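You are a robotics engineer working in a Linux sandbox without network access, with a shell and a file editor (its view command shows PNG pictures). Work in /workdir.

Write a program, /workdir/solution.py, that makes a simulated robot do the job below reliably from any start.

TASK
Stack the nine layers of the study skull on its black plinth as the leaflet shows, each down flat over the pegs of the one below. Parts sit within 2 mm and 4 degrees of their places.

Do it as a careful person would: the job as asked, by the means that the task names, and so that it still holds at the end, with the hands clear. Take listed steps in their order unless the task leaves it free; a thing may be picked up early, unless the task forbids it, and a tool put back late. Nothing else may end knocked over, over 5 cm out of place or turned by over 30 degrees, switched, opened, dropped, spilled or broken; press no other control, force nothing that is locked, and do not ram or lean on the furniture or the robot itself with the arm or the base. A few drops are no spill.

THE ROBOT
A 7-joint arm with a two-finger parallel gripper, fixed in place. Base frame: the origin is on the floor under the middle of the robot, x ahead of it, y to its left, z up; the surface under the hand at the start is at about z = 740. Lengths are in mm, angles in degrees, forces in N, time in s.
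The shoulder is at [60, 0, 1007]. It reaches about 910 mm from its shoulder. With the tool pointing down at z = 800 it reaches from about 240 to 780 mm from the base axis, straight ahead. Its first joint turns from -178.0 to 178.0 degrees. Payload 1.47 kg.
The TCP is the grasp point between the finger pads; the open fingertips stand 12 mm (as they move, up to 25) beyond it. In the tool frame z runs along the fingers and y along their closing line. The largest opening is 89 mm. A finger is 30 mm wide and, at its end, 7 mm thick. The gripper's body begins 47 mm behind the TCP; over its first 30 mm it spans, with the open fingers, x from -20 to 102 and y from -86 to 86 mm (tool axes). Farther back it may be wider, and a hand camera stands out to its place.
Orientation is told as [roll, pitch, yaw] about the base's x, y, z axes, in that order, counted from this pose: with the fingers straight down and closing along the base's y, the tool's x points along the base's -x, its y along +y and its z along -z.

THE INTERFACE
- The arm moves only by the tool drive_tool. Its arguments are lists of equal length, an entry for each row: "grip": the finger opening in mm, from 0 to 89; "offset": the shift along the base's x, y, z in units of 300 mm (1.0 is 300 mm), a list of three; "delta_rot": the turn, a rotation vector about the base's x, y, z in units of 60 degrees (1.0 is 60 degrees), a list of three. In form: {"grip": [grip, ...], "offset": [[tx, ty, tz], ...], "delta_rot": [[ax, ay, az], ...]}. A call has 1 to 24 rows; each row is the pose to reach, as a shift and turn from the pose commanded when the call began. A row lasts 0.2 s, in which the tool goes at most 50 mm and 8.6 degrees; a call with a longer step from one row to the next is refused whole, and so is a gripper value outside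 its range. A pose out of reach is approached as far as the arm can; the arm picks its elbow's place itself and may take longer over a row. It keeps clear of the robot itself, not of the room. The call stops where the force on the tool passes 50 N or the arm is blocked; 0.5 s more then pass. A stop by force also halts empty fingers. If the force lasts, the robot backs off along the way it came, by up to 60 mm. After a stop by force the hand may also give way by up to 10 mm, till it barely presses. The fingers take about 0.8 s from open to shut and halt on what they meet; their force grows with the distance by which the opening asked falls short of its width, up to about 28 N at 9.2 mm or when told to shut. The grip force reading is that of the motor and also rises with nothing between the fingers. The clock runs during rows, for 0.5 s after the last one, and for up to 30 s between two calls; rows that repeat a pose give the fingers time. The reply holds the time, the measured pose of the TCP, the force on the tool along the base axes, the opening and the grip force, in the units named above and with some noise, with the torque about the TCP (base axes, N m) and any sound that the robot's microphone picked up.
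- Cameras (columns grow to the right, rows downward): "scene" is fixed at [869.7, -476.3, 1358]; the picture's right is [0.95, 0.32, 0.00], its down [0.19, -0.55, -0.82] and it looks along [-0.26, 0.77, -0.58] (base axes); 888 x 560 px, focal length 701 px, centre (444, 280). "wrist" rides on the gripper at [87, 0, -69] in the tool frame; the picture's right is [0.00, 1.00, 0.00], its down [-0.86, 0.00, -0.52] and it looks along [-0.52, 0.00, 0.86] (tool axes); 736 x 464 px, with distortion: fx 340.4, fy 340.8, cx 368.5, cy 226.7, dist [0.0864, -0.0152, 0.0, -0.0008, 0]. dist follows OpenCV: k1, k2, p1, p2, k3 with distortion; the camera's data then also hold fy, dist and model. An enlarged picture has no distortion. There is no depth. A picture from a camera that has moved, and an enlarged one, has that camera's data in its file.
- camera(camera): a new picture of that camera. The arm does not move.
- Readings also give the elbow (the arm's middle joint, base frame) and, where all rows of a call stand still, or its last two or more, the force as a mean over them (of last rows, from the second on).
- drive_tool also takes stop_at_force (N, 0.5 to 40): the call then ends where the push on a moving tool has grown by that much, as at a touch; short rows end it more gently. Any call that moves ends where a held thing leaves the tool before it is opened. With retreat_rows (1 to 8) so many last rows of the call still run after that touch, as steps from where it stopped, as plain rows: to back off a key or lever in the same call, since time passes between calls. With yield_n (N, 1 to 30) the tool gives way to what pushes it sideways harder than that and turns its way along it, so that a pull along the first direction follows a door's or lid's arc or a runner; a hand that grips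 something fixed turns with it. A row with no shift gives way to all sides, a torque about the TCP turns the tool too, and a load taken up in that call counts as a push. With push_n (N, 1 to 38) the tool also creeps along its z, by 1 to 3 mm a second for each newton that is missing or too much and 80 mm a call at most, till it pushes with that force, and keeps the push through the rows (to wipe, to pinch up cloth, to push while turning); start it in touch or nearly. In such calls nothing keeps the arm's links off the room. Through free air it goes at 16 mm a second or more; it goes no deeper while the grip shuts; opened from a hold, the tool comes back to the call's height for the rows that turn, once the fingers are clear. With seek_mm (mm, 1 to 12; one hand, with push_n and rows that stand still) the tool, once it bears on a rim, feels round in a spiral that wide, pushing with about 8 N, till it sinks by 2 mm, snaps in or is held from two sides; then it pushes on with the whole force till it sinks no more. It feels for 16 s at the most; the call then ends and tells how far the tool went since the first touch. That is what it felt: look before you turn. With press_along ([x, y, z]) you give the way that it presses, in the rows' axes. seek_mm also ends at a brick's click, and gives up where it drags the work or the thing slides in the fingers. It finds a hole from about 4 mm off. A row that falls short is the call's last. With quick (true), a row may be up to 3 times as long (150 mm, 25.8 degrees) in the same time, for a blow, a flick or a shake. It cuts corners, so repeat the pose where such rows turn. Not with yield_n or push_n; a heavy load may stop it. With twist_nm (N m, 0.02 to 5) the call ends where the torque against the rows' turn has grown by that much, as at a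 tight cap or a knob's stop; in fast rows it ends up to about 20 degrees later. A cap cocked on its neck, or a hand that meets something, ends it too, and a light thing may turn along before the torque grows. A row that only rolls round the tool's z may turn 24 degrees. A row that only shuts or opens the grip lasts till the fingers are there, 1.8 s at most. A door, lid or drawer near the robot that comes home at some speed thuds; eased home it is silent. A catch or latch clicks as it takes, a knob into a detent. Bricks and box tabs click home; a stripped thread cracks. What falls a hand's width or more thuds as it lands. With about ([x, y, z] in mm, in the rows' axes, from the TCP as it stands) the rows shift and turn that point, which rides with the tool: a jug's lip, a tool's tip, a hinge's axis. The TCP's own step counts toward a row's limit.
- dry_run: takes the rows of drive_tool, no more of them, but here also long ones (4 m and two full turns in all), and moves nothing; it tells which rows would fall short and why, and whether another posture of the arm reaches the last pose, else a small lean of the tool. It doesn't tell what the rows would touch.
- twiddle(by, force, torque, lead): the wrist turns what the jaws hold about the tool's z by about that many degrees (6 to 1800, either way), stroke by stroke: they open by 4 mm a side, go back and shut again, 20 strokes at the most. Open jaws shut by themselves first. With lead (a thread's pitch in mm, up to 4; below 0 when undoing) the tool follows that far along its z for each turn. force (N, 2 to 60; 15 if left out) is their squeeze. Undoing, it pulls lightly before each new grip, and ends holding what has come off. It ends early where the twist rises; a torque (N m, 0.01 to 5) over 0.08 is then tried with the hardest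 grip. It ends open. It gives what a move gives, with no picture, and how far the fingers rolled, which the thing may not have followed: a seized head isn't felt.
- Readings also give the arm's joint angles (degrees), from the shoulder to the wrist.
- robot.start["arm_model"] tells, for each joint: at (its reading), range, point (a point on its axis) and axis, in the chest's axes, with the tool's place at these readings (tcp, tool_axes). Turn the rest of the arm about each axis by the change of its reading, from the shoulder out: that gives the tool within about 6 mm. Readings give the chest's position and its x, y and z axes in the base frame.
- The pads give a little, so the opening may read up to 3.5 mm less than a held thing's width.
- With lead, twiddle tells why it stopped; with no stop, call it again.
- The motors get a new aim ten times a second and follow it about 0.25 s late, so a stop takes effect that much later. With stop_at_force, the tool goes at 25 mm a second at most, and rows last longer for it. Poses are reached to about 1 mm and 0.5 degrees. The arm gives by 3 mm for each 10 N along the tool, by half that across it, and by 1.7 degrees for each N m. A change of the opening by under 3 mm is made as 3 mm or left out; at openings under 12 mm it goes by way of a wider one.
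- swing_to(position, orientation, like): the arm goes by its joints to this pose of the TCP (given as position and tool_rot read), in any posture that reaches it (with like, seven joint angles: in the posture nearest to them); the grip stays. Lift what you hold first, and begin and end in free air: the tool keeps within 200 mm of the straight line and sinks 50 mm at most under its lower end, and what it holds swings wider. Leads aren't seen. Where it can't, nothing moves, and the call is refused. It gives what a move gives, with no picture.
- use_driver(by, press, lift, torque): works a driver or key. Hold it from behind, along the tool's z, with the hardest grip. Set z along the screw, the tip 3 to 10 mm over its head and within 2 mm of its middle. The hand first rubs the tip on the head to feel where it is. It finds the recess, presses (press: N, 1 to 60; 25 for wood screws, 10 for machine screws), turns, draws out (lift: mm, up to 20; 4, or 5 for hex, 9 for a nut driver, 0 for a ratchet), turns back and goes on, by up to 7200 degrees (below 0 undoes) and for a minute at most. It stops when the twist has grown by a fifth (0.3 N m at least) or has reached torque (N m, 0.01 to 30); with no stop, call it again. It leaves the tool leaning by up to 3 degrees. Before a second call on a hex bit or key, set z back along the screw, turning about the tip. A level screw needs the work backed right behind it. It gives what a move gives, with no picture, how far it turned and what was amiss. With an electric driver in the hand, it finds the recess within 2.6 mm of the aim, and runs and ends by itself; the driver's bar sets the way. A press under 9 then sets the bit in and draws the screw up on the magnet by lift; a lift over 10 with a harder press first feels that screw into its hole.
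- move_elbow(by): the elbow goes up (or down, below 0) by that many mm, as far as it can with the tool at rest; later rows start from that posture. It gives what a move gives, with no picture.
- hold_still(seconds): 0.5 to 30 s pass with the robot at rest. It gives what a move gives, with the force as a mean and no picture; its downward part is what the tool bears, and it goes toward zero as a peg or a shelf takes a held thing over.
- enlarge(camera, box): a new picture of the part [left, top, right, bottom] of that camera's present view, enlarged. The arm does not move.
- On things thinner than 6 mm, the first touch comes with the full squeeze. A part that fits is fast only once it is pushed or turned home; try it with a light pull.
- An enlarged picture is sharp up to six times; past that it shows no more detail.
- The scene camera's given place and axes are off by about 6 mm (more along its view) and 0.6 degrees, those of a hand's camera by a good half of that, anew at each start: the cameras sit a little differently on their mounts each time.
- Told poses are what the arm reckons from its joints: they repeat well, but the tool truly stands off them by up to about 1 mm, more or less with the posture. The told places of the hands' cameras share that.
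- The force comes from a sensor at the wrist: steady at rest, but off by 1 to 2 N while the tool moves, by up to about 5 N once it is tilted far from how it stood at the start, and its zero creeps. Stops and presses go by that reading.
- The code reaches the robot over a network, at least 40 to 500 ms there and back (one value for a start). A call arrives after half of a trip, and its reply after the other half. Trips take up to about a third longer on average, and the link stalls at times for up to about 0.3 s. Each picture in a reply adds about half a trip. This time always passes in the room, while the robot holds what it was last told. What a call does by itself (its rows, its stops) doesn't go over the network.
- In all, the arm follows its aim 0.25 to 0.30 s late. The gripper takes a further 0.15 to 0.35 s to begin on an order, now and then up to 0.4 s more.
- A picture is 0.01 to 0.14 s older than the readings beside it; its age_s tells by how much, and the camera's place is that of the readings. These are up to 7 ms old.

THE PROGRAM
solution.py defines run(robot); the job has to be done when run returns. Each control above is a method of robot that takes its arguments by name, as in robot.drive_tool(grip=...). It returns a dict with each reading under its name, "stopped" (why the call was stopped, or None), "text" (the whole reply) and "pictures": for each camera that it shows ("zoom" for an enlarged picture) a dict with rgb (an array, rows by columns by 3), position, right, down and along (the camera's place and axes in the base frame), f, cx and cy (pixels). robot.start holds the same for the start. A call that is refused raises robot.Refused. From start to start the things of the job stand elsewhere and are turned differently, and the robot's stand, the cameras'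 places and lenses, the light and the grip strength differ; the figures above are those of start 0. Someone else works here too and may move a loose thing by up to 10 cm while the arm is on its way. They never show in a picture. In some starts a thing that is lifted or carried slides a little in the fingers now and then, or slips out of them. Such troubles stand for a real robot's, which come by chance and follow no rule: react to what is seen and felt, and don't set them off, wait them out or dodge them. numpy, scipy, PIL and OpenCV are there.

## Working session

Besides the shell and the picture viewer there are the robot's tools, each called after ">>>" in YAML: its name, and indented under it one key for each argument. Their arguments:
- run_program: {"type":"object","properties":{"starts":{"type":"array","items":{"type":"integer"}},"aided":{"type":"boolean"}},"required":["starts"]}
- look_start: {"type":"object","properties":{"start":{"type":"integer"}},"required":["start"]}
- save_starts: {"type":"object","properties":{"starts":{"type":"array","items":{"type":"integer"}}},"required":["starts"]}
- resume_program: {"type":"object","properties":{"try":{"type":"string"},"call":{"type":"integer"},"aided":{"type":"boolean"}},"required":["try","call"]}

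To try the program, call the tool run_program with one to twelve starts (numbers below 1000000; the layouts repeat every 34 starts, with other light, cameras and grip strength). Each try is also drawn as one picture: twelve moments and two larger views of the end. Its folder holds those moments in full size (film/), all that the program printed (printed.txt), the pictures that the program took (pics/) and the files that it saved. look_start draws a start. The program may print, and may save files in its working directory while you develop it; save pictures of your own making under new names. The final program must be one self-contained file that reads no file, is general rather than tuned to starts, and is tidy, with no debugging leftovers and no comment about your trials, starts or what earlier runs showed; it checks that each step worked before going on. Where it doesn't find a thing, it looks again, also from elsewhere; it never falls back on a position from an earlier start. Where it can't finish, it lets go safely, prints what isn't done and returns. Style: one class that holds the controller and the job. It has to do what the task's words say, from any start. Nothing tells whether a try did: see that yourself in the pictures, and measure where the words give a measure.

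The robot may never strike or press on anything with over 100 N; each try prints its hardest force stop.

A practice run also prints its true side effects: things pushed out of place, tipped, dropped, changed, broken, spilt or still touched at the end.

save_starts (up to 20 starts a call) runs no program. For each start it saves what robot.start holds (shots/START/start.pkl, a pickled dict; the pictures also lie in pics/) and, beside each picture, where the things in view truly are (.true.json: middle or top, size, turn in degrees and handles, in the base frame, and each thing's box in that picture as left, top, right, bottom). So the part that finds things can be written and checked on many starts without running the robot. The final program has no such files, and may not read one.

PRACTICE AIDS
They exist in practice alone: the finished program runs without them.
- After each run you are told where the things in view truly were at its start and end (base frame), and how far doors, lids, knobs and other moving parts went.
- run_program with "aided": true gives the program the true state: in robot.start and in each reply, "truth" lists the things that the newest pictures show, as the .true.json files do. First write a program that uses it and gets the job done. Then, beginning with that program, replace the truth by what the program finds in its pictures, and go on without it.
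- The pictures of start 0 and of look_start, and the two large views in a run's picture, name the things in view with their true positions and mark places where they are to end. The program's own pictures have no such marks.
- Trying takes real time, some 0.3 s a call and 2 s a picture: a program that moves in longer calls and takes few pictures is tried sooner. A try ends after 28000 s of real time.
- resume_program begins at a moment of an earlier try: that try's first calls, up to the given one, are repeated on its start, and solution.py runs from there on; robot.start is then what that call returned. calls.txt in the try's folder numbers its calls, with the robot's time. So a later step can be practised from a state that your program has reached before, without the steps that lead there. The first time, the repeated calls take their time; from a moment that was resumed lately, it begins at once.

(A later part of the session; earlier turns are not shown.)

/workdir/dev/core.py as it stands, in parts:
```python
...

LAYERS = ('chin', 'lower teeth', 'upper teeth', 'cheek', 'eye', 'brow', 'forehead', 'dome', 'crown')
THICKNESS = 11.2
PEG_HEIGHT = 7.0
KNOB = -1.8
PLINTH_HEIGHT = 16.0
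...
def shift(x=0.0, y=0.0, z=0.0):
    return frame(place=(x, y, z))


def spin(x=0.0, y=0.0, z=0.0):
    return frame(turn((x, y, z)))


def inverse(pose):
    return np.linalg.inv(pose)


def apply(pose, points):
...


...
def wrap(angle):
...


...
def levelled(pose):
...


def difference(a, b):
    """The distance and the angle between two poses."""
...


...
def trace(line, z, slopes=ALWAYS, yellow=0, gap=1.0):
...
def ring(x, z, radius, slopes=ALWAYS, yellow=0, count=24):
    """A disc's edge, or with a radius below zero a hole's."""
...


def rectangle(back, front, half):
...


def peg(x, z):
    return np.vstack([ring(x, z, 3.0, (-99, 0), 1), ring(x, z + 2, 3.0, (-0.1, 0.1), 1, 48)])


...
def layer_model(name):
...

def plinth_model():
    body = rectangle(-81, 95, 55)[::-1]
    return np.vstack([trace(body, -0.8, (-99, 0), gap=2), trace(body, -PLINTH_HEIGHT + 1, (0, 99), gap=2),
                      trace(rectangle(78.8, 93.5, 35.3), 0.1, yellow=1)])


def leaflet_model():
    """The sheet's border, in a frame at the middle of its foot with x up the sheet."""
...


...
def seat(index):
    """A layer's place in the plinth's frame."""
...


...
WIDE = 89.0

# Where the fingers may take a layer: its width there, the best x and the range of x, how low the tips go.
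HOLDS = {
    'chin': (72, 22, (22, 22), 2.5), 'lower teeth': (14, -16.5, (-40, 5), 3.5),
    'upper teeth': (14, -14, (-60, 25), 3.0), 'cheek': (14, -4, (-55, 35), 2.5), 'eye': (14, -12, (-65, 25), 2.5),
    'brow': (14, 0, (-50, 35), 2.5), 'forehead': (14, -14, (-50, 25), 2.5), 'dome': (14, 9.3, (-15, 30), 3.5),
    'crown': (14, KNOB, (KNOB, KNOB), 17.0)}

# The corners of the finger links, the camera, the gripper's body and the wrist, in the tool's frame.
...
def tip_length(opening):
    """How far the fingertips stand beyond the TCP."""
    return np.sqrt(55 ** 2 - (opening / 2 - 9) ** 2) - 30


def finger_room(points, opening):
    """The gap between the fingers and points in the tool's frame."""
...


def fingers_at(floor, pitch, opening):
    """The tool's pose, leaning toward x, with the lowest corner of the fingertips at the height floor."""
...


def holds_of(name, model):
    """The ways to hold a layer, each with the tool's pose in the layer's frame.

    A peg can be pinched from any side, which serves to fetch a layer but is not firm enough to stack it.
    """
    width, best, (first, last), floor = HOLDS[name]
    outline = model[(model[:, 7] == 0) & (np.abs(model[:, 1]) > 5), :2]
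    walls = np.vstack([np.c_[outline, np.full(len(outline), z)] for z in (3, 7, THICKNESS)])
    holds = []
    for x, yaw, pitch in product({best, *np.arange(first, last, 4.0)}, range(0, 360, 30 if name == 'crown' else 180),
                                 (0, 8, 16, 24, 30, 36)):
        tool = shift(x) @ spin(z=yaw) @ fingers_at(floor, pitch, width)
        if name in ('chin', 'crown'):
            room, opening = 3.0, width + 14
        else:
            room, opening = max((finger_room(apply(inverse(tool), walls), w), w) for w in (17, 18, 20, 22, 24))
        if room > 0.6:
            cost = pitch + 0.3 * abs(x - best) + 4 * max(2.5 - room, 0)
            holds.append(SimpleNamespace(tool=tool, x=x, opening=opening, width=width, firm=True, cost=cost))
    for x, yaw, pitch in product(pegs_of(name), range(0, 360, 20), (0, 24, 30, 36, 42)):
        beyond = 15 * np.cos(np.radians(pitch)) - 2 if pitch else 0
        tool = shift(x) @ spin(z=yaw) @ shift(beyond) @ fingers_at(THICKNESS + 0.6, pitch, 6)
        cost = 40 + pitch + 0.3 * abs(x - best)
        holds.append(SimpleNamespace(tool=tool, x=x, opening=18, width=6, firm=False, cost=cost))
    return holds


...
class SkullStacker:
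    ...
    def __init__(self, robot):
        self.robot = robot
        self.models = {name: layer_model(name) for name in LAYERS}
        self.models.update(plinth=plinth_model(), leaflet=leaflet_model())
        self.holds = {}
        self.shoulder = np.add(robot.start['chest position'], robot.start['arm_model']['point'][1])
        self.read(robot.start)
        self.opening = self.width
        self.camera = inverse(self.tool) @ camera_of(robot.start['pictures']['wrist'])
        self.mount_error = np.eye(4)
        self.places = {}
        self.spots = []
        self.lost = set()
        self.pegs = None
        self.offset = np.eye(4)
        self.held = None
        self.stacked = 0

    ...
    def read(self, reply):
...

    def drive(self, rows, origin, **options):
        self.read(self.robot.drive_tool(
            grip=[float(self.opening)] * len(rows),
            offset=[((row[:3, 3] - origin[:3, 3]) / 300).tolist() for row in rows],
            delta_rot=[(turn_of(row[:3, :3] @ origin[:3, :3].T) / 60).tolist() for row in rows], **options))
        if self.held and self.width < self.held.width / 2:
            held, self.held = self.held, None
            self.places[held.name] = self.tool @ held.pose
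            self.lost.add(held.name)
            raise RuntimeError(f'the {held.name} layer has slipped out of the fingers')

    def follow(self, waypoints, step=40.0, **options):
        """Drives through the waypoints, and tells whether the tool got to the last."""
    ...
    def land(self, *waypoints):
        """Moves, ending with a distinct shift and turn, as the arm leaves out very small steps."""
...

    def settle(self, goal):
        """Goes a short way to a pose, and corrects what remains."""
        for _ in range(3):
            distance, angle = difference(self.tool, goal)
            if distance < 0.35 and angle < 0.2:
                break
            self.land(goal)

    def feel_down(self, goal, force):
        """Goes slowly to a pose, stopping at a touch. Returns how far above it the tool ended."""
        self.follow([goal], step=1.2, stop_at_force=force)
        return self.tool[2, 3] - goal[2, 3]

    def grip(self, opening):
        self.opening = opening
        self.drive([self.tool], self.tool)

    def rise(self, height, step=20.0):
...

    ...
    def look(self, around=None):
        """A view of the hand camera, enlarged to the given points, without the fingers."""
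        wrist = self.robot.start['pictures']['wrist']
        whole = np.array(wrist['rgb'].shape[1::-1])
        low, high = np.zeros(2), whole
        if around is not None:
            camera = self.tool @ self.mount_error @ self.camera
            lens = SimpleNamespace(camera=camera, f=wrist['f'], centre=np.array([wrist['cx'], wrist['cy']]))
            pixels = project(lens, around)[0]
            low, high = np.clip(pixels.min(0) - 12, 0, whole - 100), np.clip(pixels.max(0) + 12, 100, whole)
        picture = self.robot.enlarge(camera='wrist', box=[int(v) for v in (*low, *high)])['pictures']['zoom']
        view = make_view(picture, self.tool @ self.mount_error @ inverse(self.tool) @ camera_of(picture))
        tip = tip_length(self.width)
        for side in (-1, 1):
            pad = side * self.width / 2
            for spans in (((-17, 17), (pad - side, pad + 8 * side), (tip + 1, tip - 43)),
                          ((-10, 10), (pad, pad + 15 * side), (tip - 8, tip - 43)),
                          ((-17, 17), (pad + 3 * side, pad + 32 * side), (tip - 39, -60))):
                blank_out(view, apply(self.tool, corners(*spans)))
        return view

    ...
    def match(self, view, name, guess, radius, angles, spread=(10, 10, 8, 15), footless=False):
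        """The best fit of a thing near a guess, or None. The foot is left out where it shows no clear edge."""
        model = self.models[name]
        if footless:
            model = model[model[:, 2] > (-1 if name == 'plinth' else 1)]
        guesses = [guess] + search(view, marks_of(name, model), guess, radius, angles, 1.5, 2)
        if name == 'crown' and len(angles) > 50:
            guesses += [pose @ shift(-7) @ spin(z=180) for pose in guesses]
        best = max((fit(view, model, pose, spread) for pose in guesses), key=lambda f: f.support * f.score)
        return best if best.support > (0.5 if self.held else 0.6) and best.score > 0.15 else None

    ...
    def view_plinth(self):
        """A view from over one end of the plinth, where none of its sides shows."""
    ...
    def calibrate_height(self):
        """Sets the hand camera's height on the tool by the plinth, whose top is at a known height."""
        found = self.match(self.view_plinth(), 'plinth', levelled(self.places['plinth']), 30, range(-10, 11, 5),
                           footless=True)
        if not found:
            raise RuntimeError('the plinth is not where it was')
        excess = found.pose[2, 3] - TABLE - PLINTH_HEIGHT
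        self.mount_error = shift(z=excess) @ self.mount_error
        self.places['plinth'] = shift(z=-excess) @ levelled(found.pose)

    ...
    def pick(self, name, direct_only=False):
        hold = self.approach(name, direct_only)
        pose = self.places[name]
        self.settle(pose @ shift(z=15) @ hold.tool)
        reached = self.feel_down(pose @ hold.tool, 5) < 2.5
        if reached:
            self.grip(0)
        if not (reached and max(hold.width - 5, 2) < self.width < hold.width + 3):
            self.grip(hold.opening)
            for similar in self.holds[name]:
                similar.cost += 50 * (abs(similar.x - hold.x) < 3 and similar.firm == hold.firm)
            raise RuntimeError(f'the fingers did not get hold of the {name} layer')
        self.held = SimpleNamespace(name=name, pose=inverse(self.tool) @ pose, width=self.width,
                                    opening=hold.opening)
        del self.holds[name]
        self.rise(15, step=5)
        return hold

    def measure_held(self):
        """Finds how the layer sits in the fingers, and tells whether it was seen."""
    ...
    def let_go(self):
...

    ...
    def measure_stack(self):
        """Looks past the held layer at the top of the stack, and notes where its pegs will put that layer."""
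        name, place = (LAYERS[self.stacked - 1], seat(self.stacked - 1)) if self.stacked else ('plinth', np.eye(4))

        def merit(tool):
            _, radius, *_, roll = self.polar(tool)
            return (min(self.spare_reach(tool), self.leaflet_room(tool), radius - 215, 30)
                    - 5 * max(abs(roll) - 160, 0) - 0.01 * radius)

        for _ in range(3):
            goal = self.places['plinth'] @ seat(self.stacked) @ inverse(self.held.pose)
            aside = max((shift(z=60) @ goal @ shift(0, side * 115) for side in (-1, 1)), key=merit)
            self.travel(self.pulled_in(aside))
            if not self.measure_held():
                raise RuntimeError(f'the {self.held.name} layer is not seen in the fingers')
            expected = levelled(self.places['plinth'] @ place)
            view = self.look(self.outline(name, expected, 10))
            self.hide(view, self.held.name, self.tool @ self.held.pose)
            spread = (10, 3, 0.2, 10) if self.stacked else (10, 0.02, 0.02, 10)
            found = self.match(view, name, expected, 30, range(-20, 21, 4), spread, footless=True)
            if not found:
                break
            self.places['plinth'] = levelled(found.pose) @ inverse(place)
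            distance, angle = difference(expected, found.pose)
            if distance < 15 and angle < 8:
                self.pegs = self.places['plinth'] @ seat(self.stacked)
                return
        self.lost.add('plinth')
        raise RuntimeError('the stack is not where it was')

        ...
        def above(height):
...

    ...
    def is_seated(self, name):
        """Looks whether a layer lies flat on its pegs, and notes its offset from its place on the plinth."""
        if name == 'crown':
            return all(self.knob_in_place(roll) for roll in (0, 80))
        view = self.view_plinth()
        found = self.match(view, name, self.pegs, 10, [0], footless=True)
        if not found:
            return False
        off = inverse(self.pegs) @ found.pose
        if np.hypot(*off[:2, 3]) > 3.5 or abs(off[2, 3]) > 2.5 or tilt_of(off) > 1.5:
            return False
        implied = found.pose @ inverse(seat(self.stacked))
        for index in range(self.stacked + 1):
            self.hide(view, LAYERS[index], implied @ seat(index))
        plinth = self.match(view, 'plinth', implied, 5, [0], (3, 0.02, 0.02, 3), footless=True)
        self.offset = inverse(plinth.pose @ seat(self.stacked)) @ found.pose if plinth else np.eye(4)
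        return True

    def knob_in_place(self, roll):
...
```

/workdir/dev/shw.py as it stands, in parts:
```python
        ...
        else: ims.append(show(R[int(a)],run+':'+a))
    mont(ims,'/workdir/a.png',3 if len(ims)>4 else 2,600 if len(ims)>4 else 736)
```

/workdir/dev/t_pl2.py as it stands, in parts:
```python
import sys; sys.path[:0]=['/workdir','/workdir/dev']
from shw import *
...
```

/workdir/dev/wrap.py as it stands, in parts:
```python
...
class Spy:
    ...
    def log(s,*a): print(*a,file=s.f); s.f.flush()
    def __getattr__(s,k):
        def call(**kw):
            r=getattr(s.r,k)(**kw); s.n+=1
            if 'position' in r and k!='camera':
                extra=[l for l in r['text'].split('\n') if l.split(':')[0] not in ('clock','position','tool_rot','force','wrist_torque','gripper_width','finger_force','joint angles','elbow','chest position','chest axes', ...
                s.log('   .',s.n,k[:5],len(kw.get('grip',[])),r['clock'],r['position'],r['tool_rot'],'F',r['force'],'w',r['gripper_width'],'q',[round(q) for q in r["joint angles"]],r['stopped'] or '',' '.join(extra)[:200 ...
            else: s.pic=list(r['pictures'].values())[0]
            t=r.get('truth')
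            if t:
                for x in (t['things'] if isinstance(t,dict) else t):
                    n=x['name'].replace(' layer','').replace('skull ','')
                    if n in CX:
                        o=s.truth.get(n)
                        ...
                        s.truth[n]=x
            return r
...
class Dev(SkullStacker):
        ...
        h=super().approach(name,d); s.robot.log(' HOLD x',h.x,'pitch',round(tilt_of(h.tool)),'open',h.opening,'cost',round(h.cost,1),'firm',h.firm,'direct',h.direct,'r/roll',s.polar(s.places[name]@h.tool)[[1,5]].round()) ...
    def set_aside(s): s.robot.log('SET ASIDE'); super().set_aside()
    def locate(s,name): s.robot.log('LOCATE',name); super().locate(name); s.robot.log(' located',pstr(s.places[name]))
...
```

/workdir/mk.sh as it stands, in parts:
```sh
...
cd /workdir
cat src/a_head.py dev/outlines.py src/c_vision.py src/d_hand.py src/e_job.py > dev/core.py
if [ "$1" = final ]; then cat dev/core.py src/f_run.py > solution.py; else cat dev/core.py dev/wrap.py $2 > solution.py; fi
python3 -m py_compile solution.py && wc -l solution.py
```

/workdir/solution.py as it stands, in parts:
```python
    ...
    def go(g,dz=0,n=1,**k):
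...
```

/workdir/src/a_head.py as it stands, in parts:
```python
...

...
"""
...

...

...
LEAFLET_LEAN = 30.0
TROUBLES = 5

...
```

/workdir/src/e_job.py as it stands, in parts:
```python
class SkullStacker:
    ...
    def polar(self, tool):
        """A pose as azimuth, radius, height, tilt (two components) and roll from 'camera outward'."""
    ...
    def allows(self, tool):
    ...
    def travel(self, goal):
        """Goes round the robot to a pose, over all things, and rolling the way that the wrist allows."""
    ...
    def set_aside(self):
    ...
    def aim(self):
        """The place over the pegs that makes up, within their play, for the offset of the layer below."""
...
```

```bash
cd /workdir && cp -r src src_v2 && python3 - <<'E'
import re
def sub(path, pairs):
    s=open(path).read()
    for a,b in pairs:
        assert s.count(a)==1,(path,a,s.count(a))
        s=s.replace(a,b)
    open(path,'w').write(s)

sub('src/c_vision.py',[
('''def peg(x, z):
    return np.vstack([ring(x, z, 3.0, (-99, 0), 1), ring(x, z + 2, 3.0, (-0.1, 0.1), 1, 48)])
''','''def peg(x, z, radius=3.0):
    return np.vstack([ring(x, z, radius, (-99, 0), 1), ring(x, z + 2, radius, (-0.1, 0.1), 1, 48)])
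'''),
('''def plinth_model():
    body = rectangle(-81, 95, 55)[::-1]
    return np.vstack([trace(body, -0.8, (-99, 0), gap=2), trace(body, -PLINTH_HEIGHT + 1, (0, 99), gap=2),
                      trace(rectangle(78.8, 93.5, 35.3), 0.1, yellow=1)])
''','''def pegs_model():
    """What is yellow on the plinth: its pegs, which look slimmer on black, and its label."""
    return np.vstack([peg(-18, 0, 2.6), peg(18, 0, 2.6), trace(rectangle(78.65, 93.6, 35.55), -0.2, yellow=1)])


def plinth_model():
    body = rectangle(-80.85, 94.8, 54.85)[::-1]
    return np.vstack([trace(body, -1, (-99, -0.08), gap=2), trace(body, 1 - PLINTH_HEIGHT, (0.15, 99), gap=2),
                      pegs_model()])
'''),
])

sub('src/d_hand.py',[
('''# Where the fingers may take a layer: its width there, the best x and the range of x, how low the tips go.
HOLDS = {
    'chin': (72, 22, (22, 22), 2.5), 'lower teeth': (14, -16.5, (-40, 5), 3.5),
    'upper teeth': (14, -14, (-60, 25), 3.0), 'cheek': (14, -4, (-55, 35), 2.5), 'eye': (14, -12, (-65, 25), 2.5),
    'brow': (14, 0, (-50, 35), 2.5), 'forehead': (14, -14, (-50, 25), 2.5), 'dome': (14, 9.3, (-15, 30), 3.5),
    'crown': (14, KNOB, (KNOB, KNOB), 17.0)}
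''','''# Where the fingers may take a layer: its width there, the best x, the ends of the slots beside its bar, and
# how low the tips go.
HOLDS = {
    'chin': (72, 22, (0, 0), 3.5), 'lower teeth': (14, -16.5, (-32, 0), 4.5),
    'upper teeth': (14, -14, (-54, 18), 4.0), 'cheek': (14, -4, (-46, 28), 3.5), 'eye': (14, -12, (-57, 33), 3.5),
    'brow': (14, 0, (-43, 28), 3.5), 'forehead': (14, -14, (-43, 17), 3.5), 'dome': (14, 9.3, (-6, 24), 5.3),
    'crown': (14, KNOB, (0, 0), 17.5)}
'''),
('''(opening / 2 - 9) ** 2) - 30
''','''(opening / 2 - 9) ** 2) - 32.2
'''),
('''    for x, yaw, pitch in product({best, *np.arange(first, last, 4.0)}, range(0, 360, 30 if name == 'crown' else 180),
                                 (0, 8, 16, 24, 30, 36)):
        tool = shift(x) @ spin(z=yaw) @ fingers_at(floor, pitch, width)
        if name in ('chin', 'crown'):
            room, opening = 3.0, width + 14
        else:
            room, opening = max((finger_room(apply(inverse(tool), walls), w), w) for w in (17, 18, 20, 22, 24))
        if room > 0.6:
            cost = pitch + 0.3 * abs(x - best) + 4 * max(2.5 - room, 0)
            holds.append(SimpleNamespace(tool=tool, x=x, opening=opening, width=width, firm=True, cost=cost))
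''','''    for yaw, pitch in product(range(0, 360, 30 if name == 'crown' else 180), (0, 8, 16, 24, 30, 36)):
        past_lowest_corner = 15 * np.cos(np.radians(pitch)) * np.cos(np.radians(yaw))
        for x in (best, *(np.arange(first, last, 4.0) + past_lowest_corner)):
            tool = shift(x) @ spin(z=yaw) @ fingers_at(floor, pitch, width)
            if name in ('chin', 'crown'):
                room, opening = 3.0, width + 14
            else:
                room, opening = max((finger_room(apply(inverse(tool), walls), w), w) for w in (17, 18, 20, 22, 24))
            if room > 0.6:
                cost = pitch + 0.3 * abs(x - best) + 4 * max(2.5 - room, 0)
                holds.append(SimpleNamespace(tool=tool, x=x, opening=opening, width=width, firm=True, cost=cost))
'''),
('fingers_at(THICKNESS + 0.6, pitch, 6)','fingers_at(THICKNESS - 0.3, pitch, 6)'),
])

sub('src/e_job.py',[
("self.models.update(plinth=plinth_model(), leaflet=leaflet_model())","self.models.update(plinth=plinth_model(), pegs=pegs_model(), leaflet=leaflet_model())"),
('''    def settle(self, goal):
        """Goes a short way to a pose, and corrects what remains."""
        for _ in range(3):
            distance, angle = difference(self.tool, goal)
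            if distance < 0.35 and angle < 0.2:
                break
            self.land(goal)

''',''),
('''        self.follow([goal], step=1.2, stop_at_force=force)
        return self.tool[2, 3] - goal[2, 3]
''','''        self.follow([goal], step=1.2, stop_at_force=force)
        return self.tool[2, 3] - goal[2, 3]

    def seek_holes(self):
        """Feels round with a light push, till the held layer sinks over the pegs that it rests on."""
        self.drive([self.tool] * 2, self.tool, push_n=6, seek_mm=4, press_along=[0, 0, -1])
'''),
("(tip + 1, tip - 43)),","(tip + 2, tip - 41)),"),
("(tip - 8, tip - 43)),","(tip - 7, tip - 41)),"),
("(tip - 39, -60))):","(tip - 37, -60))):"),
('''        model = self.models[name]
        if footless:
            model = model[model[:, 2] > (-1 if name == 'plinth' else 1)]
''','''        model = self.models[name]
        if footless:
            model = model[model[:, 2] > 1]
'''),
('''        found = self.match(self.view_plinth(), 'plinth', levelled(self.places['plinth']), 30, range(-10, 11, 5),
                           footless=True)
''','''        found = self.match(self.view_plinth(), 'plinth', levelled(self.places['plinth']), 30, range(-10, 11, 5),
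                           (10, 10, 0.3, 15))
'''),
("self.settle(pose @ shift(z=15) @ hold.tool)","self.land(pose @ shift(z=15) @ hold.tool)"),
('''        self.held = SimpleNamespace(name=name, pose=inverse(self.tool) @ pose, width=self.width,
                                    opening=hold.opening)
''','''        tight = hold.opening <= hold.width + 4
        self.held = SimpleNamespace(name=name, pose=inverse(self.tool) @ pose, width=self.width,
                                    opening=self.width + 1.6 if tight else hold.opening)
'''),
('''        held, self.held = self.held, None
        self.places[held.name] = self.tool @ held.pose
        self.grip(held.opening)
        self.rise(17, step=5)
''','''        """Opens the fingers a little and draws them out. They then open wide unless the layer hangs on them."""
        held, self.held = self.held, None
        down = self.tool
        self.places[held.name] = down @ held.pose
        for _ in range(3):
            self.grip(held.opening)
            self.rise(17, step=5)
            self.grip(WIDE)
            if self.width > WIDE - 10:
                return
            self.feel_down(down, 4)
        self.grip(held.opening)
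        raise RuntimeError(f'the {held.name} layer hangs on the fingers')
'''),
("if self.stacked else ('plinth', np.eye(4))","if self.stacked else ('pegs', np.eye(4))"),
('''            spread = (10, 3, 0.2, 10) if self.stacked else (10, 0.02, 0.02, 10)
            found = self.match(view, name, expected, 30, range(-20, 21, 4), spread, footless=True)
''','''            found = self.match(view, name, expected, 30, range(-20, 21, 4), (10, 3, 0.2, 10), footless=name in LAYERS)
'''),
('''        for _ in range(3):
            self.measure_stack()
            self.land(above(30), above(PEG_HEIGHT + 4))
            if self.held.name != 'crown':
                self.measure_held()
            self.settle(above(PEG_HEIGHT + 4))
            if self.feel_down(above(-2), 6) < 3.5:
                self.let_go()
                return
            self.rise(15, step=5)
''','''        def gap():
            return (self.tool - above(0))[2, 3]

        for _ in range(3):
            self.measure_stack()
            self.land(above(30), above(PEG_HEIGHT + 4))
            if self.held.name != 'crown' and self.measure_held():
                self.land(above(PEG_HEIGHT + 4))
            self.feel_down(above(-8), 6)
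            if 1.5 < gap() < PEG_HEIGHT + 2:
                self.seek_holes()
            if abs(gap()) < 2.5:
                self.pegs[:2, 3] = (self.tool @ self.held.pose)[:2, 3]
                self.let_go()
                return
            self.rise(20, step=5)
'''),
('''        plinth = self.match(view, 'plinth', implied, 5, [0], (3, 0.02, 0.02, 3), footless=True)
        self.offset = inverse(plinth.pose @ seat(self.stacked)) @ found.pose if plinth else np.eye(4)
        return True
''','''        plinth = self.match(view, 'plinth', implied, 5, [0], (3, 0.02, 0.02, 3))
        self.offset = inverse(plinth.pose @ seat(self.stacked)) @ found.pose if plinth else np.eye(4)
        if not self.stacked and (not plinth or np.hypot(*self.offset[:2, 3]) > 3):
            self.lost.add('plinth')
            return False
        return True
'''),
])
E
grep -n "aim()" src/e_job.py; python3 - <<'E'
import sys; sys.path[:0]=['/workdir','/workdir/dev']
from core import *
import cv2
im=np.full((420,1600,3),255,np.uint8)
for k,n in enumerate(('lower teeth','upper teeth','dome')):
    m=layer_model(n)
    for p in m: cv2.circle(im,(int(280+k*560+p[0]*3.4),int(210-p[1]*3.4)),1,(0,0,0) if p[2]>11 else (0,0,255),-1)
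    for x in range(-60,61,10): cv2.putText(im,str(x),(int(270+k*560+x*3.4),410),0,.35,(255,0,0))
cv2.imwrite('/workdir/a.png',im)
E
```

```text
490:            return shift(z=height) @ self.aim() @ inverse(self.held.pose)
535:        found = self.match(view, 'crown', self.aim(), 10, [0], (10, 0.02, 0.02, 0.02), footless=True)
536:        return bool(found) and difference(self.aim(), found.pose)[0] < 2.8
```

View /workdir/a.png

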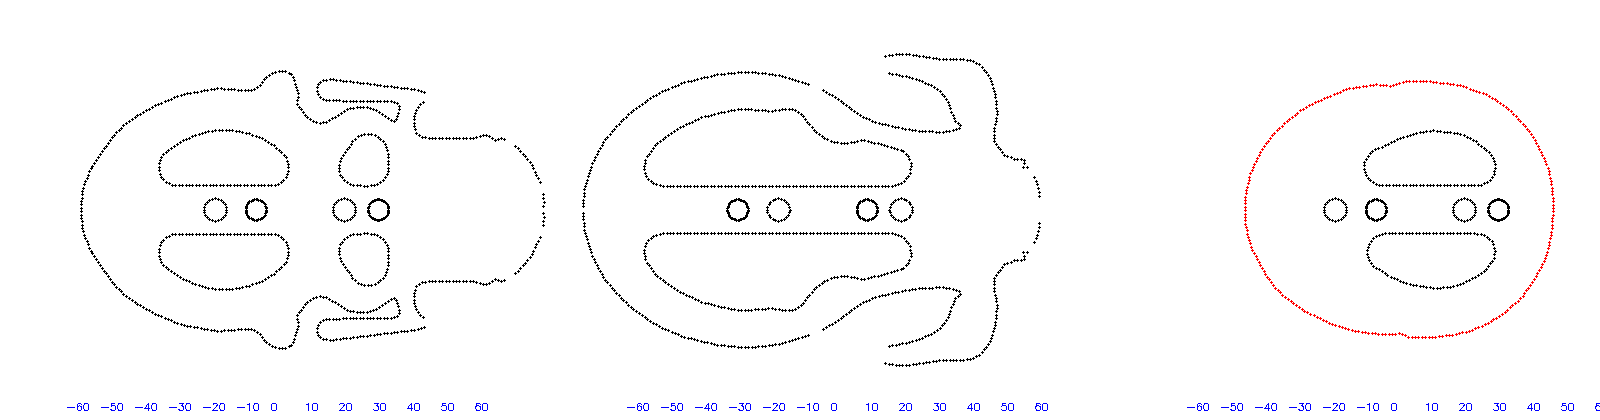

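```bash
cd /workdir && python3 - <<'E'
exec(open('/dev/stdin').read()) if 0 else None
def sub(path, pairs):
    s=open(path).read()
    for a,b in pairs:
        assert s.count(a)==1,(path,a,s.count(a))
        s=s.replace(a,b)
    open(path,'w').write(s)
sub('src/e_job.py',[
("self.match(view, 'crown', self.aim(), 10,","self.match(view, 'crown', self.pegs, 10,"),
("difference(self.aim(), found.pose)[0] < 2.8","difference(self.pegs, found.pose)[0] < 2.8"),
])
sub('src/a_head.py',[("TROUBLES = 5","TROUBLES = 8")])
sub('dev/wrap.py',[
("'w',r['gripper_width'],","'w',r['gripper_width'],'ff',r['finger_force'],"),
("    def set_aside(s):","    def seek_holes(s): super().seek_holes(); s.robot.log('SEEK',[l for l in s.reply['text'].split('\\n') if 'went since' in l],s.reply['stopped'])\n    def let_go(s):\n        w=s.held.opening; super().let_go()\n    def set_aside(s):"),
])
E
cat > dev/sub.py <<'E'
def sub(path, pairs):
    s=open(path).read()
    for a,b in pairs:
        assert s.count(a)==1,(path,a,s.count(a))
        s=s.replace(a,b)
    open(path,'w').write(s)
E
cat > dev/x_touch.py <<'E'

_ch=Dev.calibrate_height
def ch(s):
    _ch(s)
    P=s.places['plinth']@shift(-62); P=shift(*P[:3,3])@spin(z=s.polar(P)[0])
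    T=P@fingers_at(0,0,18)
    if s.allows(shift(z=30)@T):
        s.opening=18; s.travel(shift(z=20)@T); s.land(shift(z=5)@T); s.feel_down(shift(z=-10)@T,2)
        print('excess',s.mount_error[2,3].round(2),'touch',round(s.tool[2,3]-T[2,3],2),s.reply['force'],'r',round(s.polar(P)[1])); s.rise(25)
Dev.calibrate_height=ch
E
./mk.sh dev dev/x_touch.py && time python3 dev/t_plan.py -25 | tail -40
```

```text
1154 solution.py
0 ['lower teeth:p8 c15 roll-13,19', 'upper teeth:RELAY bar p36 roll35 to r620 d198 turn5 0.6s', 'cheek:p16 c16 roll27,19']
1 ['upper teeth:RELAY PEG p30 roll-1 to r635 d199 turn81 0.1s', 'cheek:p8 c11 roll13,13']
2 ['upper teeth:RELAY bar p8 roll-6 to r558 d230 turn143 0.2s', 'forehead:p16 c16 roll-39,-19']
3 []
4 ['upper teeth:p16 c16 roll40,-18']
5 ['lower teeth:RELAY bar p8 roll-2 to r635 d0 turn62 0.1s', 'upper teeth:RELAY bar p36 roll-9 to r588 d250 turn97 0.2s', 'cheek:RELAY bar p8 roll30 to r588 d170 turn21 0.2s']
6 []
7 ['lower teeth:RELAY PEG p0 roll-149 to r499 d382 turn36 0.1s', 'upper teeth:RELAY PEG p24 roll1 to r499 d243 turn43 0.1s']
8 []
9 ['lower teeth:RELAY bar p24 roll17 to r534 d409 turn0 0.1s', 'upper teeth:p8 c10 roll-21,-71']
10 ['lower teeth:RELAY bar p24 roll-7 to r435 d414 turn8 0.1s']
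11 []
12 ['upper teeth:RELAY bar p24 roll-44 to r510 d468 turn7 0.1s']
13 ['upper teeth:p16 c21 roll31,-143']
14 ['lower teeth:RELAY PEG p0 roll149 to r497 d400 turn38 0.1s']
15 ['lower teeth:RELAY bar p8 roll-6 to r556 d408 turn3 0.1s', 'upper teeth:RELAY bar p30 roll54 to r556 d245 turn20 0.1s']
16 ['lower teeth:p8 c15 roll-21,103']
17 []
18 ['upper teeth:p16 c16 roll-68,-12', 'cheek:p8 c9 roll5,-12', 'forehead:p16 c16 roll-32,-12']
19 ['lower teeth:RELAY bar p24 roll16 to r588 d411 turn6 0.1s', 'upper teeth:RELAY PEG p30 roll9 to r588 d235 turn7 0.1s', 'eye:RELAY bar p0 roll1 to r444 d0 turn59 0.2s']
20 ['lower teeth:p8 c15 roll-3,21', 'upper teeth:RELAY bar p30 roll51 to r530 d273 turn23 0.2s']
21 ['upper teeth:RELAY PEG p30 roll-4 to r566 d259 turn16 0.1s', 'eye:p0 c8 roll-7,-168']
22 ['lower teeth:RELAY bar p0 roll5 to r525 d0 turn54 0.1s', 'upper teeth:RELAY bar p16 roll49 to r564 d198 turn6 0.1s', 'eye:RELAY bar p0 roll9 to r328 d0 turn69 0.3s']
23 ['lower teeth:p8 c15 roll-33,10', 'forehead:RELAY bar p0 roll5 to r612 d0 turn55 0.2s']
24 ['lower teeth:RELAY bar p24 roll-15 to r565 d428 turn8 0.1s', 'upper teeth:RELAY bar p24 roll24 to r565 d248 turn37 0.1s']
25 []
26 ['lower teeth:p8 c15 roll-13,14', 'upper teeth:p16 c16 roll-57,14']
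27 ['upper teeth:RELAY bar p24 roll35 to r594 d198 turn5 0.2s', 'crown?']
28 []
29 []
30 ['upper teeth:RELAY PEG p24 roll-0 to r563 d493 turn4 0.2s']
31 ['upper teeth:RELAY PEG p24 roll-8 to r619 d199 turn4 0.1s']
32 ['upper teeth:RELAY PEG p24 roll6 to r498 d516 turn0 0.1s']
33 ['forehead:RELAY PEG p24 roll6 to r632 d170 turn11 0.2s']
real	0m9.090s
user	0m8.847s
sys	0m0.148s
```

>>> run_program:
  starts: [1,12,19,22,0,21,24,26]
  aided: true

```text
start 1: the program ran to its end; ended at 447 s after 219 calls; force stops 0; side effects: none; picture: runs/017_start1/film.png
truly, at the start (base frame, mm): skull plinth middle [606.0, 258.0, 751.0], turned 128.0 degrees; chin layer middle [683.0, 75.0, 757.0], turned -44.0 degrees; lower teeth layer middle [493.0, 450.0, 757.0], turned -44.0 degrees; upper teeth layer middle [888.0, 116.0, 757.0], turned -44.0 degrees; cheek layer middle [802.0, 205.0, 757.0], turned 118.0 degrees; eye layer middle [393.0, 293.0, 757.0], turned 122.0 degrees; brow layer middle [753.0, -37.0, 757.0], turned -68.0 degrees; forehead layer middle [425.0, 593.0, 757.0], turned -123.0 degrees; dome layer middle [254.0, 387.0, 756.0], turned -164.0 degrees; crown layer middle [357.0, 485.0, 762.0], turned 32.0 degrees
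truly, at the end (base frame, mm): skull plinth middle [606.0, 258.0, 751.0], turned 128.0 degrees; chin layer middle [607.0, 259.0, 765.0], turned 128.0 degrees; lower teeth layer middle [601.0, 254.0, 776.0], turned 128.0 degrees; upper teeth layer middle [597.0, 251.0, 787.0], turned 128.0 degrees; cheek layer middle [594.0, 248.0, 799.0], turned 128.0 degrees; eye layer middle [591.0, 245.0, 810.0], turned 128.0 degrees; brow layer middle [592.0, 245.0, 821.0], turned 128.0 degrees; forehead layer middle [589.0, 244.0, 832.0], turned 129.0 degrees; dome layer middle [592.0, 246.0, 842.0], turned 129.0 degrees; crown layer middle [597.0, 251.0, 860.0], turned 129.0 degrees; layer board middle [787.0, 97.0, 744.0], turned -44.0 degrees; skull leaflet middle [833.0, 479.0, 873.0], turned -43.0 degrees; skull board middle [390.0, 430.0, 744.0], turned -44.0 degrees
excess -2.89 touch -0.6 [-0.1, 0.2, -0.1] r 534
All nine layers are stacked.
real 498 calls 219 clock 447.2 offsets [[0.2, -0.4], [-0.6, 0.2], [0.1, 0.0], [-0.9, -0.1], [-0.3, 0.3], [0.4, -1.3], [-1.3, -0.7], [-0.1, -1.0]]

start 12: the program ran to its end; ended at 400 s after 204 calls; force stops 0; side effects: none; picture: runs/017_start12/film.png
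truly, at the start (base frame, mm): skull plinth middle [361.0, -228.0, 751.0], turned -86.0 degrees; chin layer middle [379.0, -405.0, 757.0], turned -92.0 degrees; lower teeth layer middle [558.0, -84.0, 757.0], turned -31.0 degrees; upper teeth layer middle [584.0, -544.0, 757.0], turned 179.0 degrees; cheek layer middle [555.0, -411.0, 757.0], turned -92.0 degrees; eye layer middle [418.0, -24.0, 757.0], turned -5.0 degrees; brow layer middle [371.0, -523.0, 757.0], turned -92.0 degrees; forehead layer middle [606.0, 130.0, 754.0], turned -93.0 degrees; dome layer middle [308.0, 59.0, 756.0], turned -90.0 degrees; crown layer middle [415.0, 164.0, 754.0], turned -71.0 degrees; skull board middle [430.0, 0.0, 744.0], turned -90.0 degrees; skull leaflet middle [767.0, -315.0, 873.0], turned -93.0 degrees
truly, at the end (base frame, mm): skull plinth middle [361.0, -228.0, 751.0], turned -86.0 degrees; chin layer middle [360.0, -228.0, 765.0], turned -86.0 degrees; lower teeth layer middle [369.0, -227.0, 776.0], turned -86.0 degrees; upper teeth layer middle [374.0, -227.0, 787.0], turned -86.0 degrees; cheek layer middle [379.0, -227.0, 799.0], turned -86.0 degrees; eye layer middle [382.0, -227.0, 810.0], turned -86.0 degrees; brow layer middle [381.0, -227.0, 821.0], turned -85.0 degrees; forehead layer middle [385.0, -227.0, 832.0], turned -85.0 degrees; dome layer middle [382.0, -227.0, 842.0], turned -85.0 degrees; crown layer middle [375.0, -228.0, 860.0], turned -85.0 degrees; skull board middle [430.0, 0.0, 744.0], turned -90.0 degrees; layer board middle [465.0, -467.0, 744.0], turned -92.0 degrees; skull leaflet middle [767.0, -315.0, 873.0], turned -93.0 degrees
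excess -3.81 touch 2.4 [0.2, -0.5, -0.1] r 433
All nine layers are stacked.
real 448 calls 204 clock 399.5 offsets [[-0.5, 0.2], [-0.9, 0.3], [-0.3, -0.5], [-1.6, -0.1], [-1.9, 0.1], [-2.1, -0.1], [-3.3, 0.4], [-3.2, 0.3]]

start 19: the program ran to its end; ended at 523 s after 223 calls; force stops 0; side effects: none; picture: runs/017_start19/film.png
truly, at the start (base frame, mm): skull plinth middle [626.0, 287.0, 751.0], turned -65.0 degrees; chin layer middle [638.0, 57.0, 757.0], turned -45.0 degrees; lower teeth layer middle [524.0, 448.0, 757.0], turned -30.0 degrees; upper teeth layer middle [877.0, 82.0, 757.0], turned 163.0 degrees; cheek layer middle [763.0, 182.0, 757.0], turned -45.0 degrees; eye layer middle [393.0, 276.0, 757.0], turned 131.0 degrees; brow layer middle [744.0, -33.0, 757.0], turned -150.0 degrees; forehead layer middle [505.0, 592.0, 754.0], turned -46.0 degrees; dome layer middle [268.0, 377.0, 756.0], turned 98.0 degrees; crown layer middle [329.0, 499.0, 762.0], turned -69.0 degrees; skull board middle [397.0, 410.0, 744.0], turned -47.0 degrees
truly, at the end (base frame, mm): skull plinth middle [626.0, 287.0, 751.0], turned -65.0 degrees; chin layer middle [624.0, 286.0, 765.0], turned -65.0 degrees; lower teeth layer middle [632.0, 290.0, 776.0], turned -65.0 degrees; upper teeth layer middle [636.0, 292.0, 787.0], turned -65.0 degrees; cheek layer middle [640.0, 293.0, 799.0], turned -65.0 degrees; eye layer middle [643.0, 295.0, 810.0], turned -65.0 degrees; brow layer middle [642.0, 294.0, 821.0], turned -65.0 degrees; forehead layer middle [645.0, 295.0, 832.0], turned -65.0 degrees; dome layer middle [642.0, 293.0, 842.0], turned -65.0 degrees; crown layer middle [635.0, 290.0, 860.0], turned -64.0 degrees;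 skull leaflet middle [842.0, 413.0, 873.0], turned -43.0 degrees; layer board middle [742.0, 78.0, 744.0], turned -45.0 degrees; skull board middle [397.0, 410.0, 744.0], turned -47.0 degrees
All nine layers are stacked.
real 573 calls 223 clock 522.8 offsets [[-0.7, 0.4], [0.4, 0.2], [-0.6, 0.2], [-0.4, -0.0], [0.6, -0.1], [0.4, -0.1], [-0.7, -0.2], [-0.4, -0.1]]

start 22: the program ran to its end; ended at 562 s after 266 calls; force stops 0; side effects: none; picture: runs/017_start22/film.png
truly, at the start (base frame, mm): skull plinth middle [533.0, -242.0, 751.0], turned 69.0 degrees; chin layer middle [416.0, -431.0, 757.0], turned -86.0 degrees; lower teeth layer middle [571.0, -42.0, 757.0], turned -89.0 degrees; upper teeth layer middle [595.0, -537.0, 757.0], turned -86.0 degrees; cheek layer middle [591.0, -419.0, 757.0], turned -86.0 degrees; eye layer middle [397.0, -46.0, 757.0], turned -89.0 degrees; brow layer middle [420.0, -549.0, 757.0], turned -86.0 degrees; forehead layer middle [672.0, 89.0, 755.0], turned 102.0 degrees; dome layer middle [350.0, 86.0, 756.0], turned 83.0 degrees; crown layer middle [489.0, 164.0, 754.0], turned 53.0 degrees
truly, at the end (base frame, mm): skull plinth middle [533.0, -242.0, 751.0], turned 69.0 degrees; chin layer middle [534.0, -242.0, 765.0], turned 70.0 degrees; lower teeth layer middle [527.0, -240.0, 776.0], turned 70.0 degrees; upper teeth layer middle [523.0, -238.0, 787.0], turned 70.0 degrees; cheek layer middle [519.0, -236.0, 799.0], turned 70.0 degrees; eye layer middle [516.0, -235.0, 810.0], turned 70.0 degrees; brow layer middle [517.0, -235.0, 821.0], turned 70.0 degrees; forehead layer middle [514.0, -234.0, 832.0], turned 70.0 degrees; dome layer middle [517.0, -235.0, 842.0], turned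 71.0 degrees; crown layer middle [523.0, -237.0, 860.0], turned 71.0 degrees; skull leaflet middle [826.0, -253.0, 873.0], turned -86.0 degrees; layer board middle [507.0, -484.0, 744.0], turned -86.0 degrees; skull board middle [484.0, 15.0, 744.0], turned -89.0 degrees
excess -2.2 touch 2.4 [-0.4, 0.0, 0.6] r 463
Trouble: the upper teeth layer has slipped out of the fingers.
Trouble: the arm did not get to its goal (stopped in row 2: the held thing left the tool; the commanded pose is now the measured one).
Trouble: the brow layer has slipped out of the fingers.
All nine layers are stacked.
real 589 calls 266 clock 561.9 offsets [[0.3, -0.3], [0.3, 0.4], [-0.5, -0.8], [0.0, -0.6], [0.5, -0.3], [0.4, -1.0], [0.5, -0.2], [1.7, -0.0]]

start 0: the program ran to its end; ended at 442 s after 222 calls; force stops 0; side effects: none; picture: runs/017_start0/film.png
truly, at the start (base frame, mm): skull plinth middle [637.0, 255.0, 751.0], turned -47.0 degrees; chin layer middle [667.0, 85.0, 757.0], turned -47.0 degrees; lower teeth layer middle [512.0, 467.0, 757.0], turned -58.0 degrees; upper teeth layer middle [873.0, 115.0, 757.0], turned -47.0 degrees; cheek layer middle [796.0, 204.0, 757.0], turned -47.0 degrees; eye layer middle [387.0, 245.0, 757.0], turned 46.0 degrees; brow layer middle [744.0, -4.0, 757.0], turned -47.0 degrees; forehead layer middle [430.0, 593.0, 757.0], turned -23.0 degrees; dome layer middle [215.0, 418.0, 754.0], turned -77.0 degrees; crown layer middle [340.0, 515.0, 762.0], turned 30.0 degrees; skull board middle [392.0, 415.0, 744.0], turned -43.0 degrees; layer board middle [771.0, 101.0, 744.0], turned -47.0 degrees
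truly, at the end (base frame, mm): skull plinth middle [637.0, 255.0, 751.0], turned -47.0 degrees; chin layer middle [635.0, 254.0, 765.0], turned -47.0 degrees; lower teeth layer middle [641.0, 259.0, 776.0], turned -47.0 degrees; upper teeth layer middle [644.0, 262.0, 787.0], turned -47.0 degrees; cheek layer middle [647.0, 265.0, 799.0], turned -47.0 degrees; eye layer middle [649.0, 268.0, 810.0], turned -47.0 degrees; brow layer middle [648.0, 266.0, 821.0], turned -47.0 degrees; forehead layer middle [651.0, 268.0, 832.0], turned -47.0 degrees; dome layer middle [649.0, 266.0, 842.0], turned -47.0 degrees; crown layer middle [644.0, 261.0, 860.0], turned -47.0 degrees; layer board middle [771.0, 101.0, 744.0], turned -47.0 degrees; skull leaflet middle [818.0, 498.0, 873.0], turned -40.0 degrees; skull board middle [392.0, 415.0, 744.0], turned -43.0 degrees
excess -4.65 touch 2.4 [-0.2, -0.2, 0.1] r 696
Trouble: the crown layer has slipped out of the fingers.
Trouble: the crown layer has slipped out of the fingers.
All nine layers are stacked.
real 477 calls 222 clock 441.8 offsets [[-0.6, -0.2], [0.3, -0.5], [0.7, 0.6], [0.9, -0.2], [1.4, -0.1], [1.3, 0.3], [1.3, 0.9], [1.5, 0.1]]

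start 21: the program ran to its end; ended at 524 s after 250 calls; force stops 0; side effects: none; picture: runs/017_start21/film.png
truly, at the start (base frame, mm): skull plinth middle [593.0, 344.0, 751.0], turned 134.0 degrees; chin layer middle [611.0, 91.0, 757.0], turned -42.0 degrees; lower teeth layer middle [494.0, 485.0, 757.0], turned -64.0 degrees; upper teeth layer middle [867.0, 163.0, 757.0], turned 176.0 degrees; cheek layer middle [729.0, 221.0, 757.0], turned -42.0 degrees; eye layer middle [365.0, 338.0, 757.0], turned -49.0 degrees; brow layer middle [743.0, 47.0, 757.0], turned 48.0 degrees; forehead layer middle [424.0, 610.0, 757.0], turned 76.0 degrees; dome layer middle [262.0, 404.0, 756.0], turned -49.0 degrees; crown layer middle [238.0, 532.0, 754.0], turned -133.0 degrees; skull board middle [392.0, 440.0, 744.0], turned -49.0 degrees
truly, at the end (base frame, mm): skull plinth middle [593.0, 344.0, 751.0], turned 134.0 degrees; chin layer middle [595.0, 345.0, 765.0], turned 134.0 degrees; lower teeth layer middle [589.0, 340.0, 776.0], turned 134.0 degrees; upper teeth layer middle [586.0, 336.0, 787.0], turned 135.0 degrees; cheek layer middle [583.0, 333.0, 799.0], turned 135.0 degrees; eye layer middle [581.0, 331.0, 810.0], turned 134.0 degrees; brow layer middle [582.0, 331.0, 821.0], turned 134.0 degrees; forehead layer middle [580.0, 329.0, 832.0], turned 135.0 degrees; dome layer middle [582.0, 332.0, 842.0], turned 135.0 degrees; crown layer middle [587.0, 337.0, 860.0], turned 135.0 degrees; skull leaflet middle [817.0, 511.0, 873.0], turned -49.0 degrees; skull board middle [392.0, 440.0, 744.0], turned -49.0 degrees; layer board middle [714.0, 116.0, 744.0], turned -42.0 degrees
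excess -1.51 touch 2.5 [0.2, -0.1, 0.0] r 568
Trouble: the fingers did not get hold of the upper teeth layer.
Trouble: the brow layer has slipped out of the fingers.
Trouble: the brow layer has slipped out of the fingers.
All nine layers are stacked.
real 600 calls 250 clock 524.3 offsets [[0.3, -0.4], [-0.2, -0.5], [0.9, -0.4], [0.7, 0.2], [-0.0, -0.6], [0.1, -1.2], [-0.4, -0.7], [1.4, -1.4]]

start 24: the program ran to its end; ended at 397 s after 209 calls; force stops 0; side effects: none; picture: runs/017_start24/film.png
truly, at the start (base frame, mm): skull plinth middle [618.0, 262.0, 751.0], turned -52.0 degrees; chin layer middle [629.0, 48.0, 757.0], turned 46.0 degrees; lower teeth layer middle [565.0, 474.0, 757.0], turned -62.0 degrees; upper teeth layer middle [865.0, 85.0, 757.0], turned 119.0 degrees; cheek layer middle [766.0, 181.0, 757.0], turned -44.0 degrees; eye layer middle [438.0, 301.0, 757.0], turned -52.0 degrees; brow layer middle [727.0, -31.0, 757.0], turned -44.0 degrees; forehead layer middle [439.0, 606.0, 757.0], turned -105.0 degrees; dome layer middle [230.0, 442.0, 754.0], turned -87.0 degrees; crown layer middle [376.0, 467.0, 762.0], turned -49.0 degrees; skull board middle [420.0, 427.0, 744.0], turned -49.0 degrees; yellow t-shirt middle [246.0, 718.0, 775.0], its own corners (two of the hem, then the upper outer ends) [[186.0, 743.0, 741.0], [255.0, 740.0, 741.0], [311.0, 637.0, 742.0], [235.0, 673.0, 741.0]], the middle of its top edge [242.0, 692.0, 817.0], 17% lying open
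truly, at the end (base frame, mm): skull plinth middle [618.0, 262.0, 751.0], turned -52.0 degrees; chin layer middle [617.0, 261.0, 765.0], turned -52.0 degrees; lower teeth layer middle [623.0, 266.0, 776.0], turned -52.0 degrees; upper teeth layer middle [627.0, 269.0, 787.0], turned -52.0 degrees; cheek layer middle [631.0, 272.0, 799.0], turned -52.0 degrees; eye layer middle [633.0, 274.0, 810.0], turned -52.0 degrees; brow layer middle [632.0, 274.0, 821.0], turned -51.0 degrees; forehead layer middle [635.0, 275.0, 832.0], turned -52.0 degrees; dome layer middle [632.0, 273.0, 842.0], turned -51.0 degrees; crown layer middle [626.0, 269.0, 860.0], turned -51.0 degrees; skull leaflet middle [818.0, 499.0, 873.0], turned -44.0 degrees; layer board middle [748.0, 76.0, 744.0], turned -44.0 degrees; skull board middle [420.0, 427.0, 744.0], turned -49.0 degrees
excess 2.82 touch 2.5 [0.1, 0.1, 1.3] r 683
All nine layers are stacked.
real 455 calls 209 clock 396.9 offsets [[-0.7, 0.3], [-0.9, 0.1], [0.1, 0.0], [0.3, -0.3], [-0.5, -0.1], [-0.4, 0.2], [-1.1, 0.3], [-1.8, -0.1]]

start 26: the program ran to its end; ended at 402 s after 197 calls; force stops 0; side effects: none; picture: runs/017_start26/film.png
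truly, at the start (base frame, mm): skull plinth middle [533.0, -147.0, 751.0], turned -93.0 degrees; chin layer middle [392.0, -311.0, 757.0], turned -90.0 degrees; lower teeth layer middle [588.0, 55.0, 757.0], turned -98.0 degrees; upper teeth layer middle [640.0, -459.0, 757.0], turned 174.0 degrees; cheek layer middle [615.0, -317.0, 757.0], turned -92.0 degrees; eye layer middle [409.0, 26.0, 757.0], turned -98.0 degrees; brow layer middle [374.0, -450.0, 757.0], turned 163.0 degrees; forehead layer middle [667.0, 224.0, 757.0], turned -153.0 degrees; dome layer middle [348.0, 247.0, 756.0], turned 80.0 degrees; crown layer middle [523.0, 210.0, 762.0], turned -165.0 degrees; skull board middle [512.0, 126.0, 744.0], turned -98.0 degrees; skull leaflet middle [840.0, -146.0, 873.0], turned -83.0 degrees; layer board middle [480.0, -370.0, 744.0], turned -90.0 degrees
truly, at the end (base frame, mm): skull plinth middle [533.0, -147.0, 751.0], turned -92.0 degrees; chin layer middle [532.0, -147.0, 765.0], turned -93.0 degrees; lower teeth layer middle [540.0, -148.0, 776.0], turned -93.0 degrees; upper teeth layer middle [545.0, -148.0, 787.0], turned -92.0 degrees; cheek layer middle [550.0, -149.0, 799.0], turned -92.0 degrees; eye layer middle [554.0, -149.0, 810.0], turned -92.0 degrees; brow layer middle [553.0, -149.0, 821.0], turned -93.0 degrees; forehead layer middle [556.0, -150.0, 832.0], turned -92.0 degrees; dome layer middle [553.0, -149.0, 842.0], turned -92.0 degrees; crown layer middle [547.0, -150.0, 860.0], turned -92.0 degrees; skull leaflet middle [840.0, -146.0, 873.0], turned -83.0 degrees; layer board middle [480.0, -370.0, 744.0], turned -90.0 degrees; skull board middle [512.0, 126.0, 744.0], turned -98.0 degrees
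excess -0.26 touch 1.9 [0.1, 0.1, 0.7] r 561
All nine layers are stacked.
real 460 calls 197 clock 402.1 offsets [[-0.7, -0.2], [-0.6, 0.6], [-1.1, 0.4], [-1.4, 0.5], [-2.0, 0.6], [-2.0, 1.6], [-2.4, 1.8], [-2.9, 1.1]]
```

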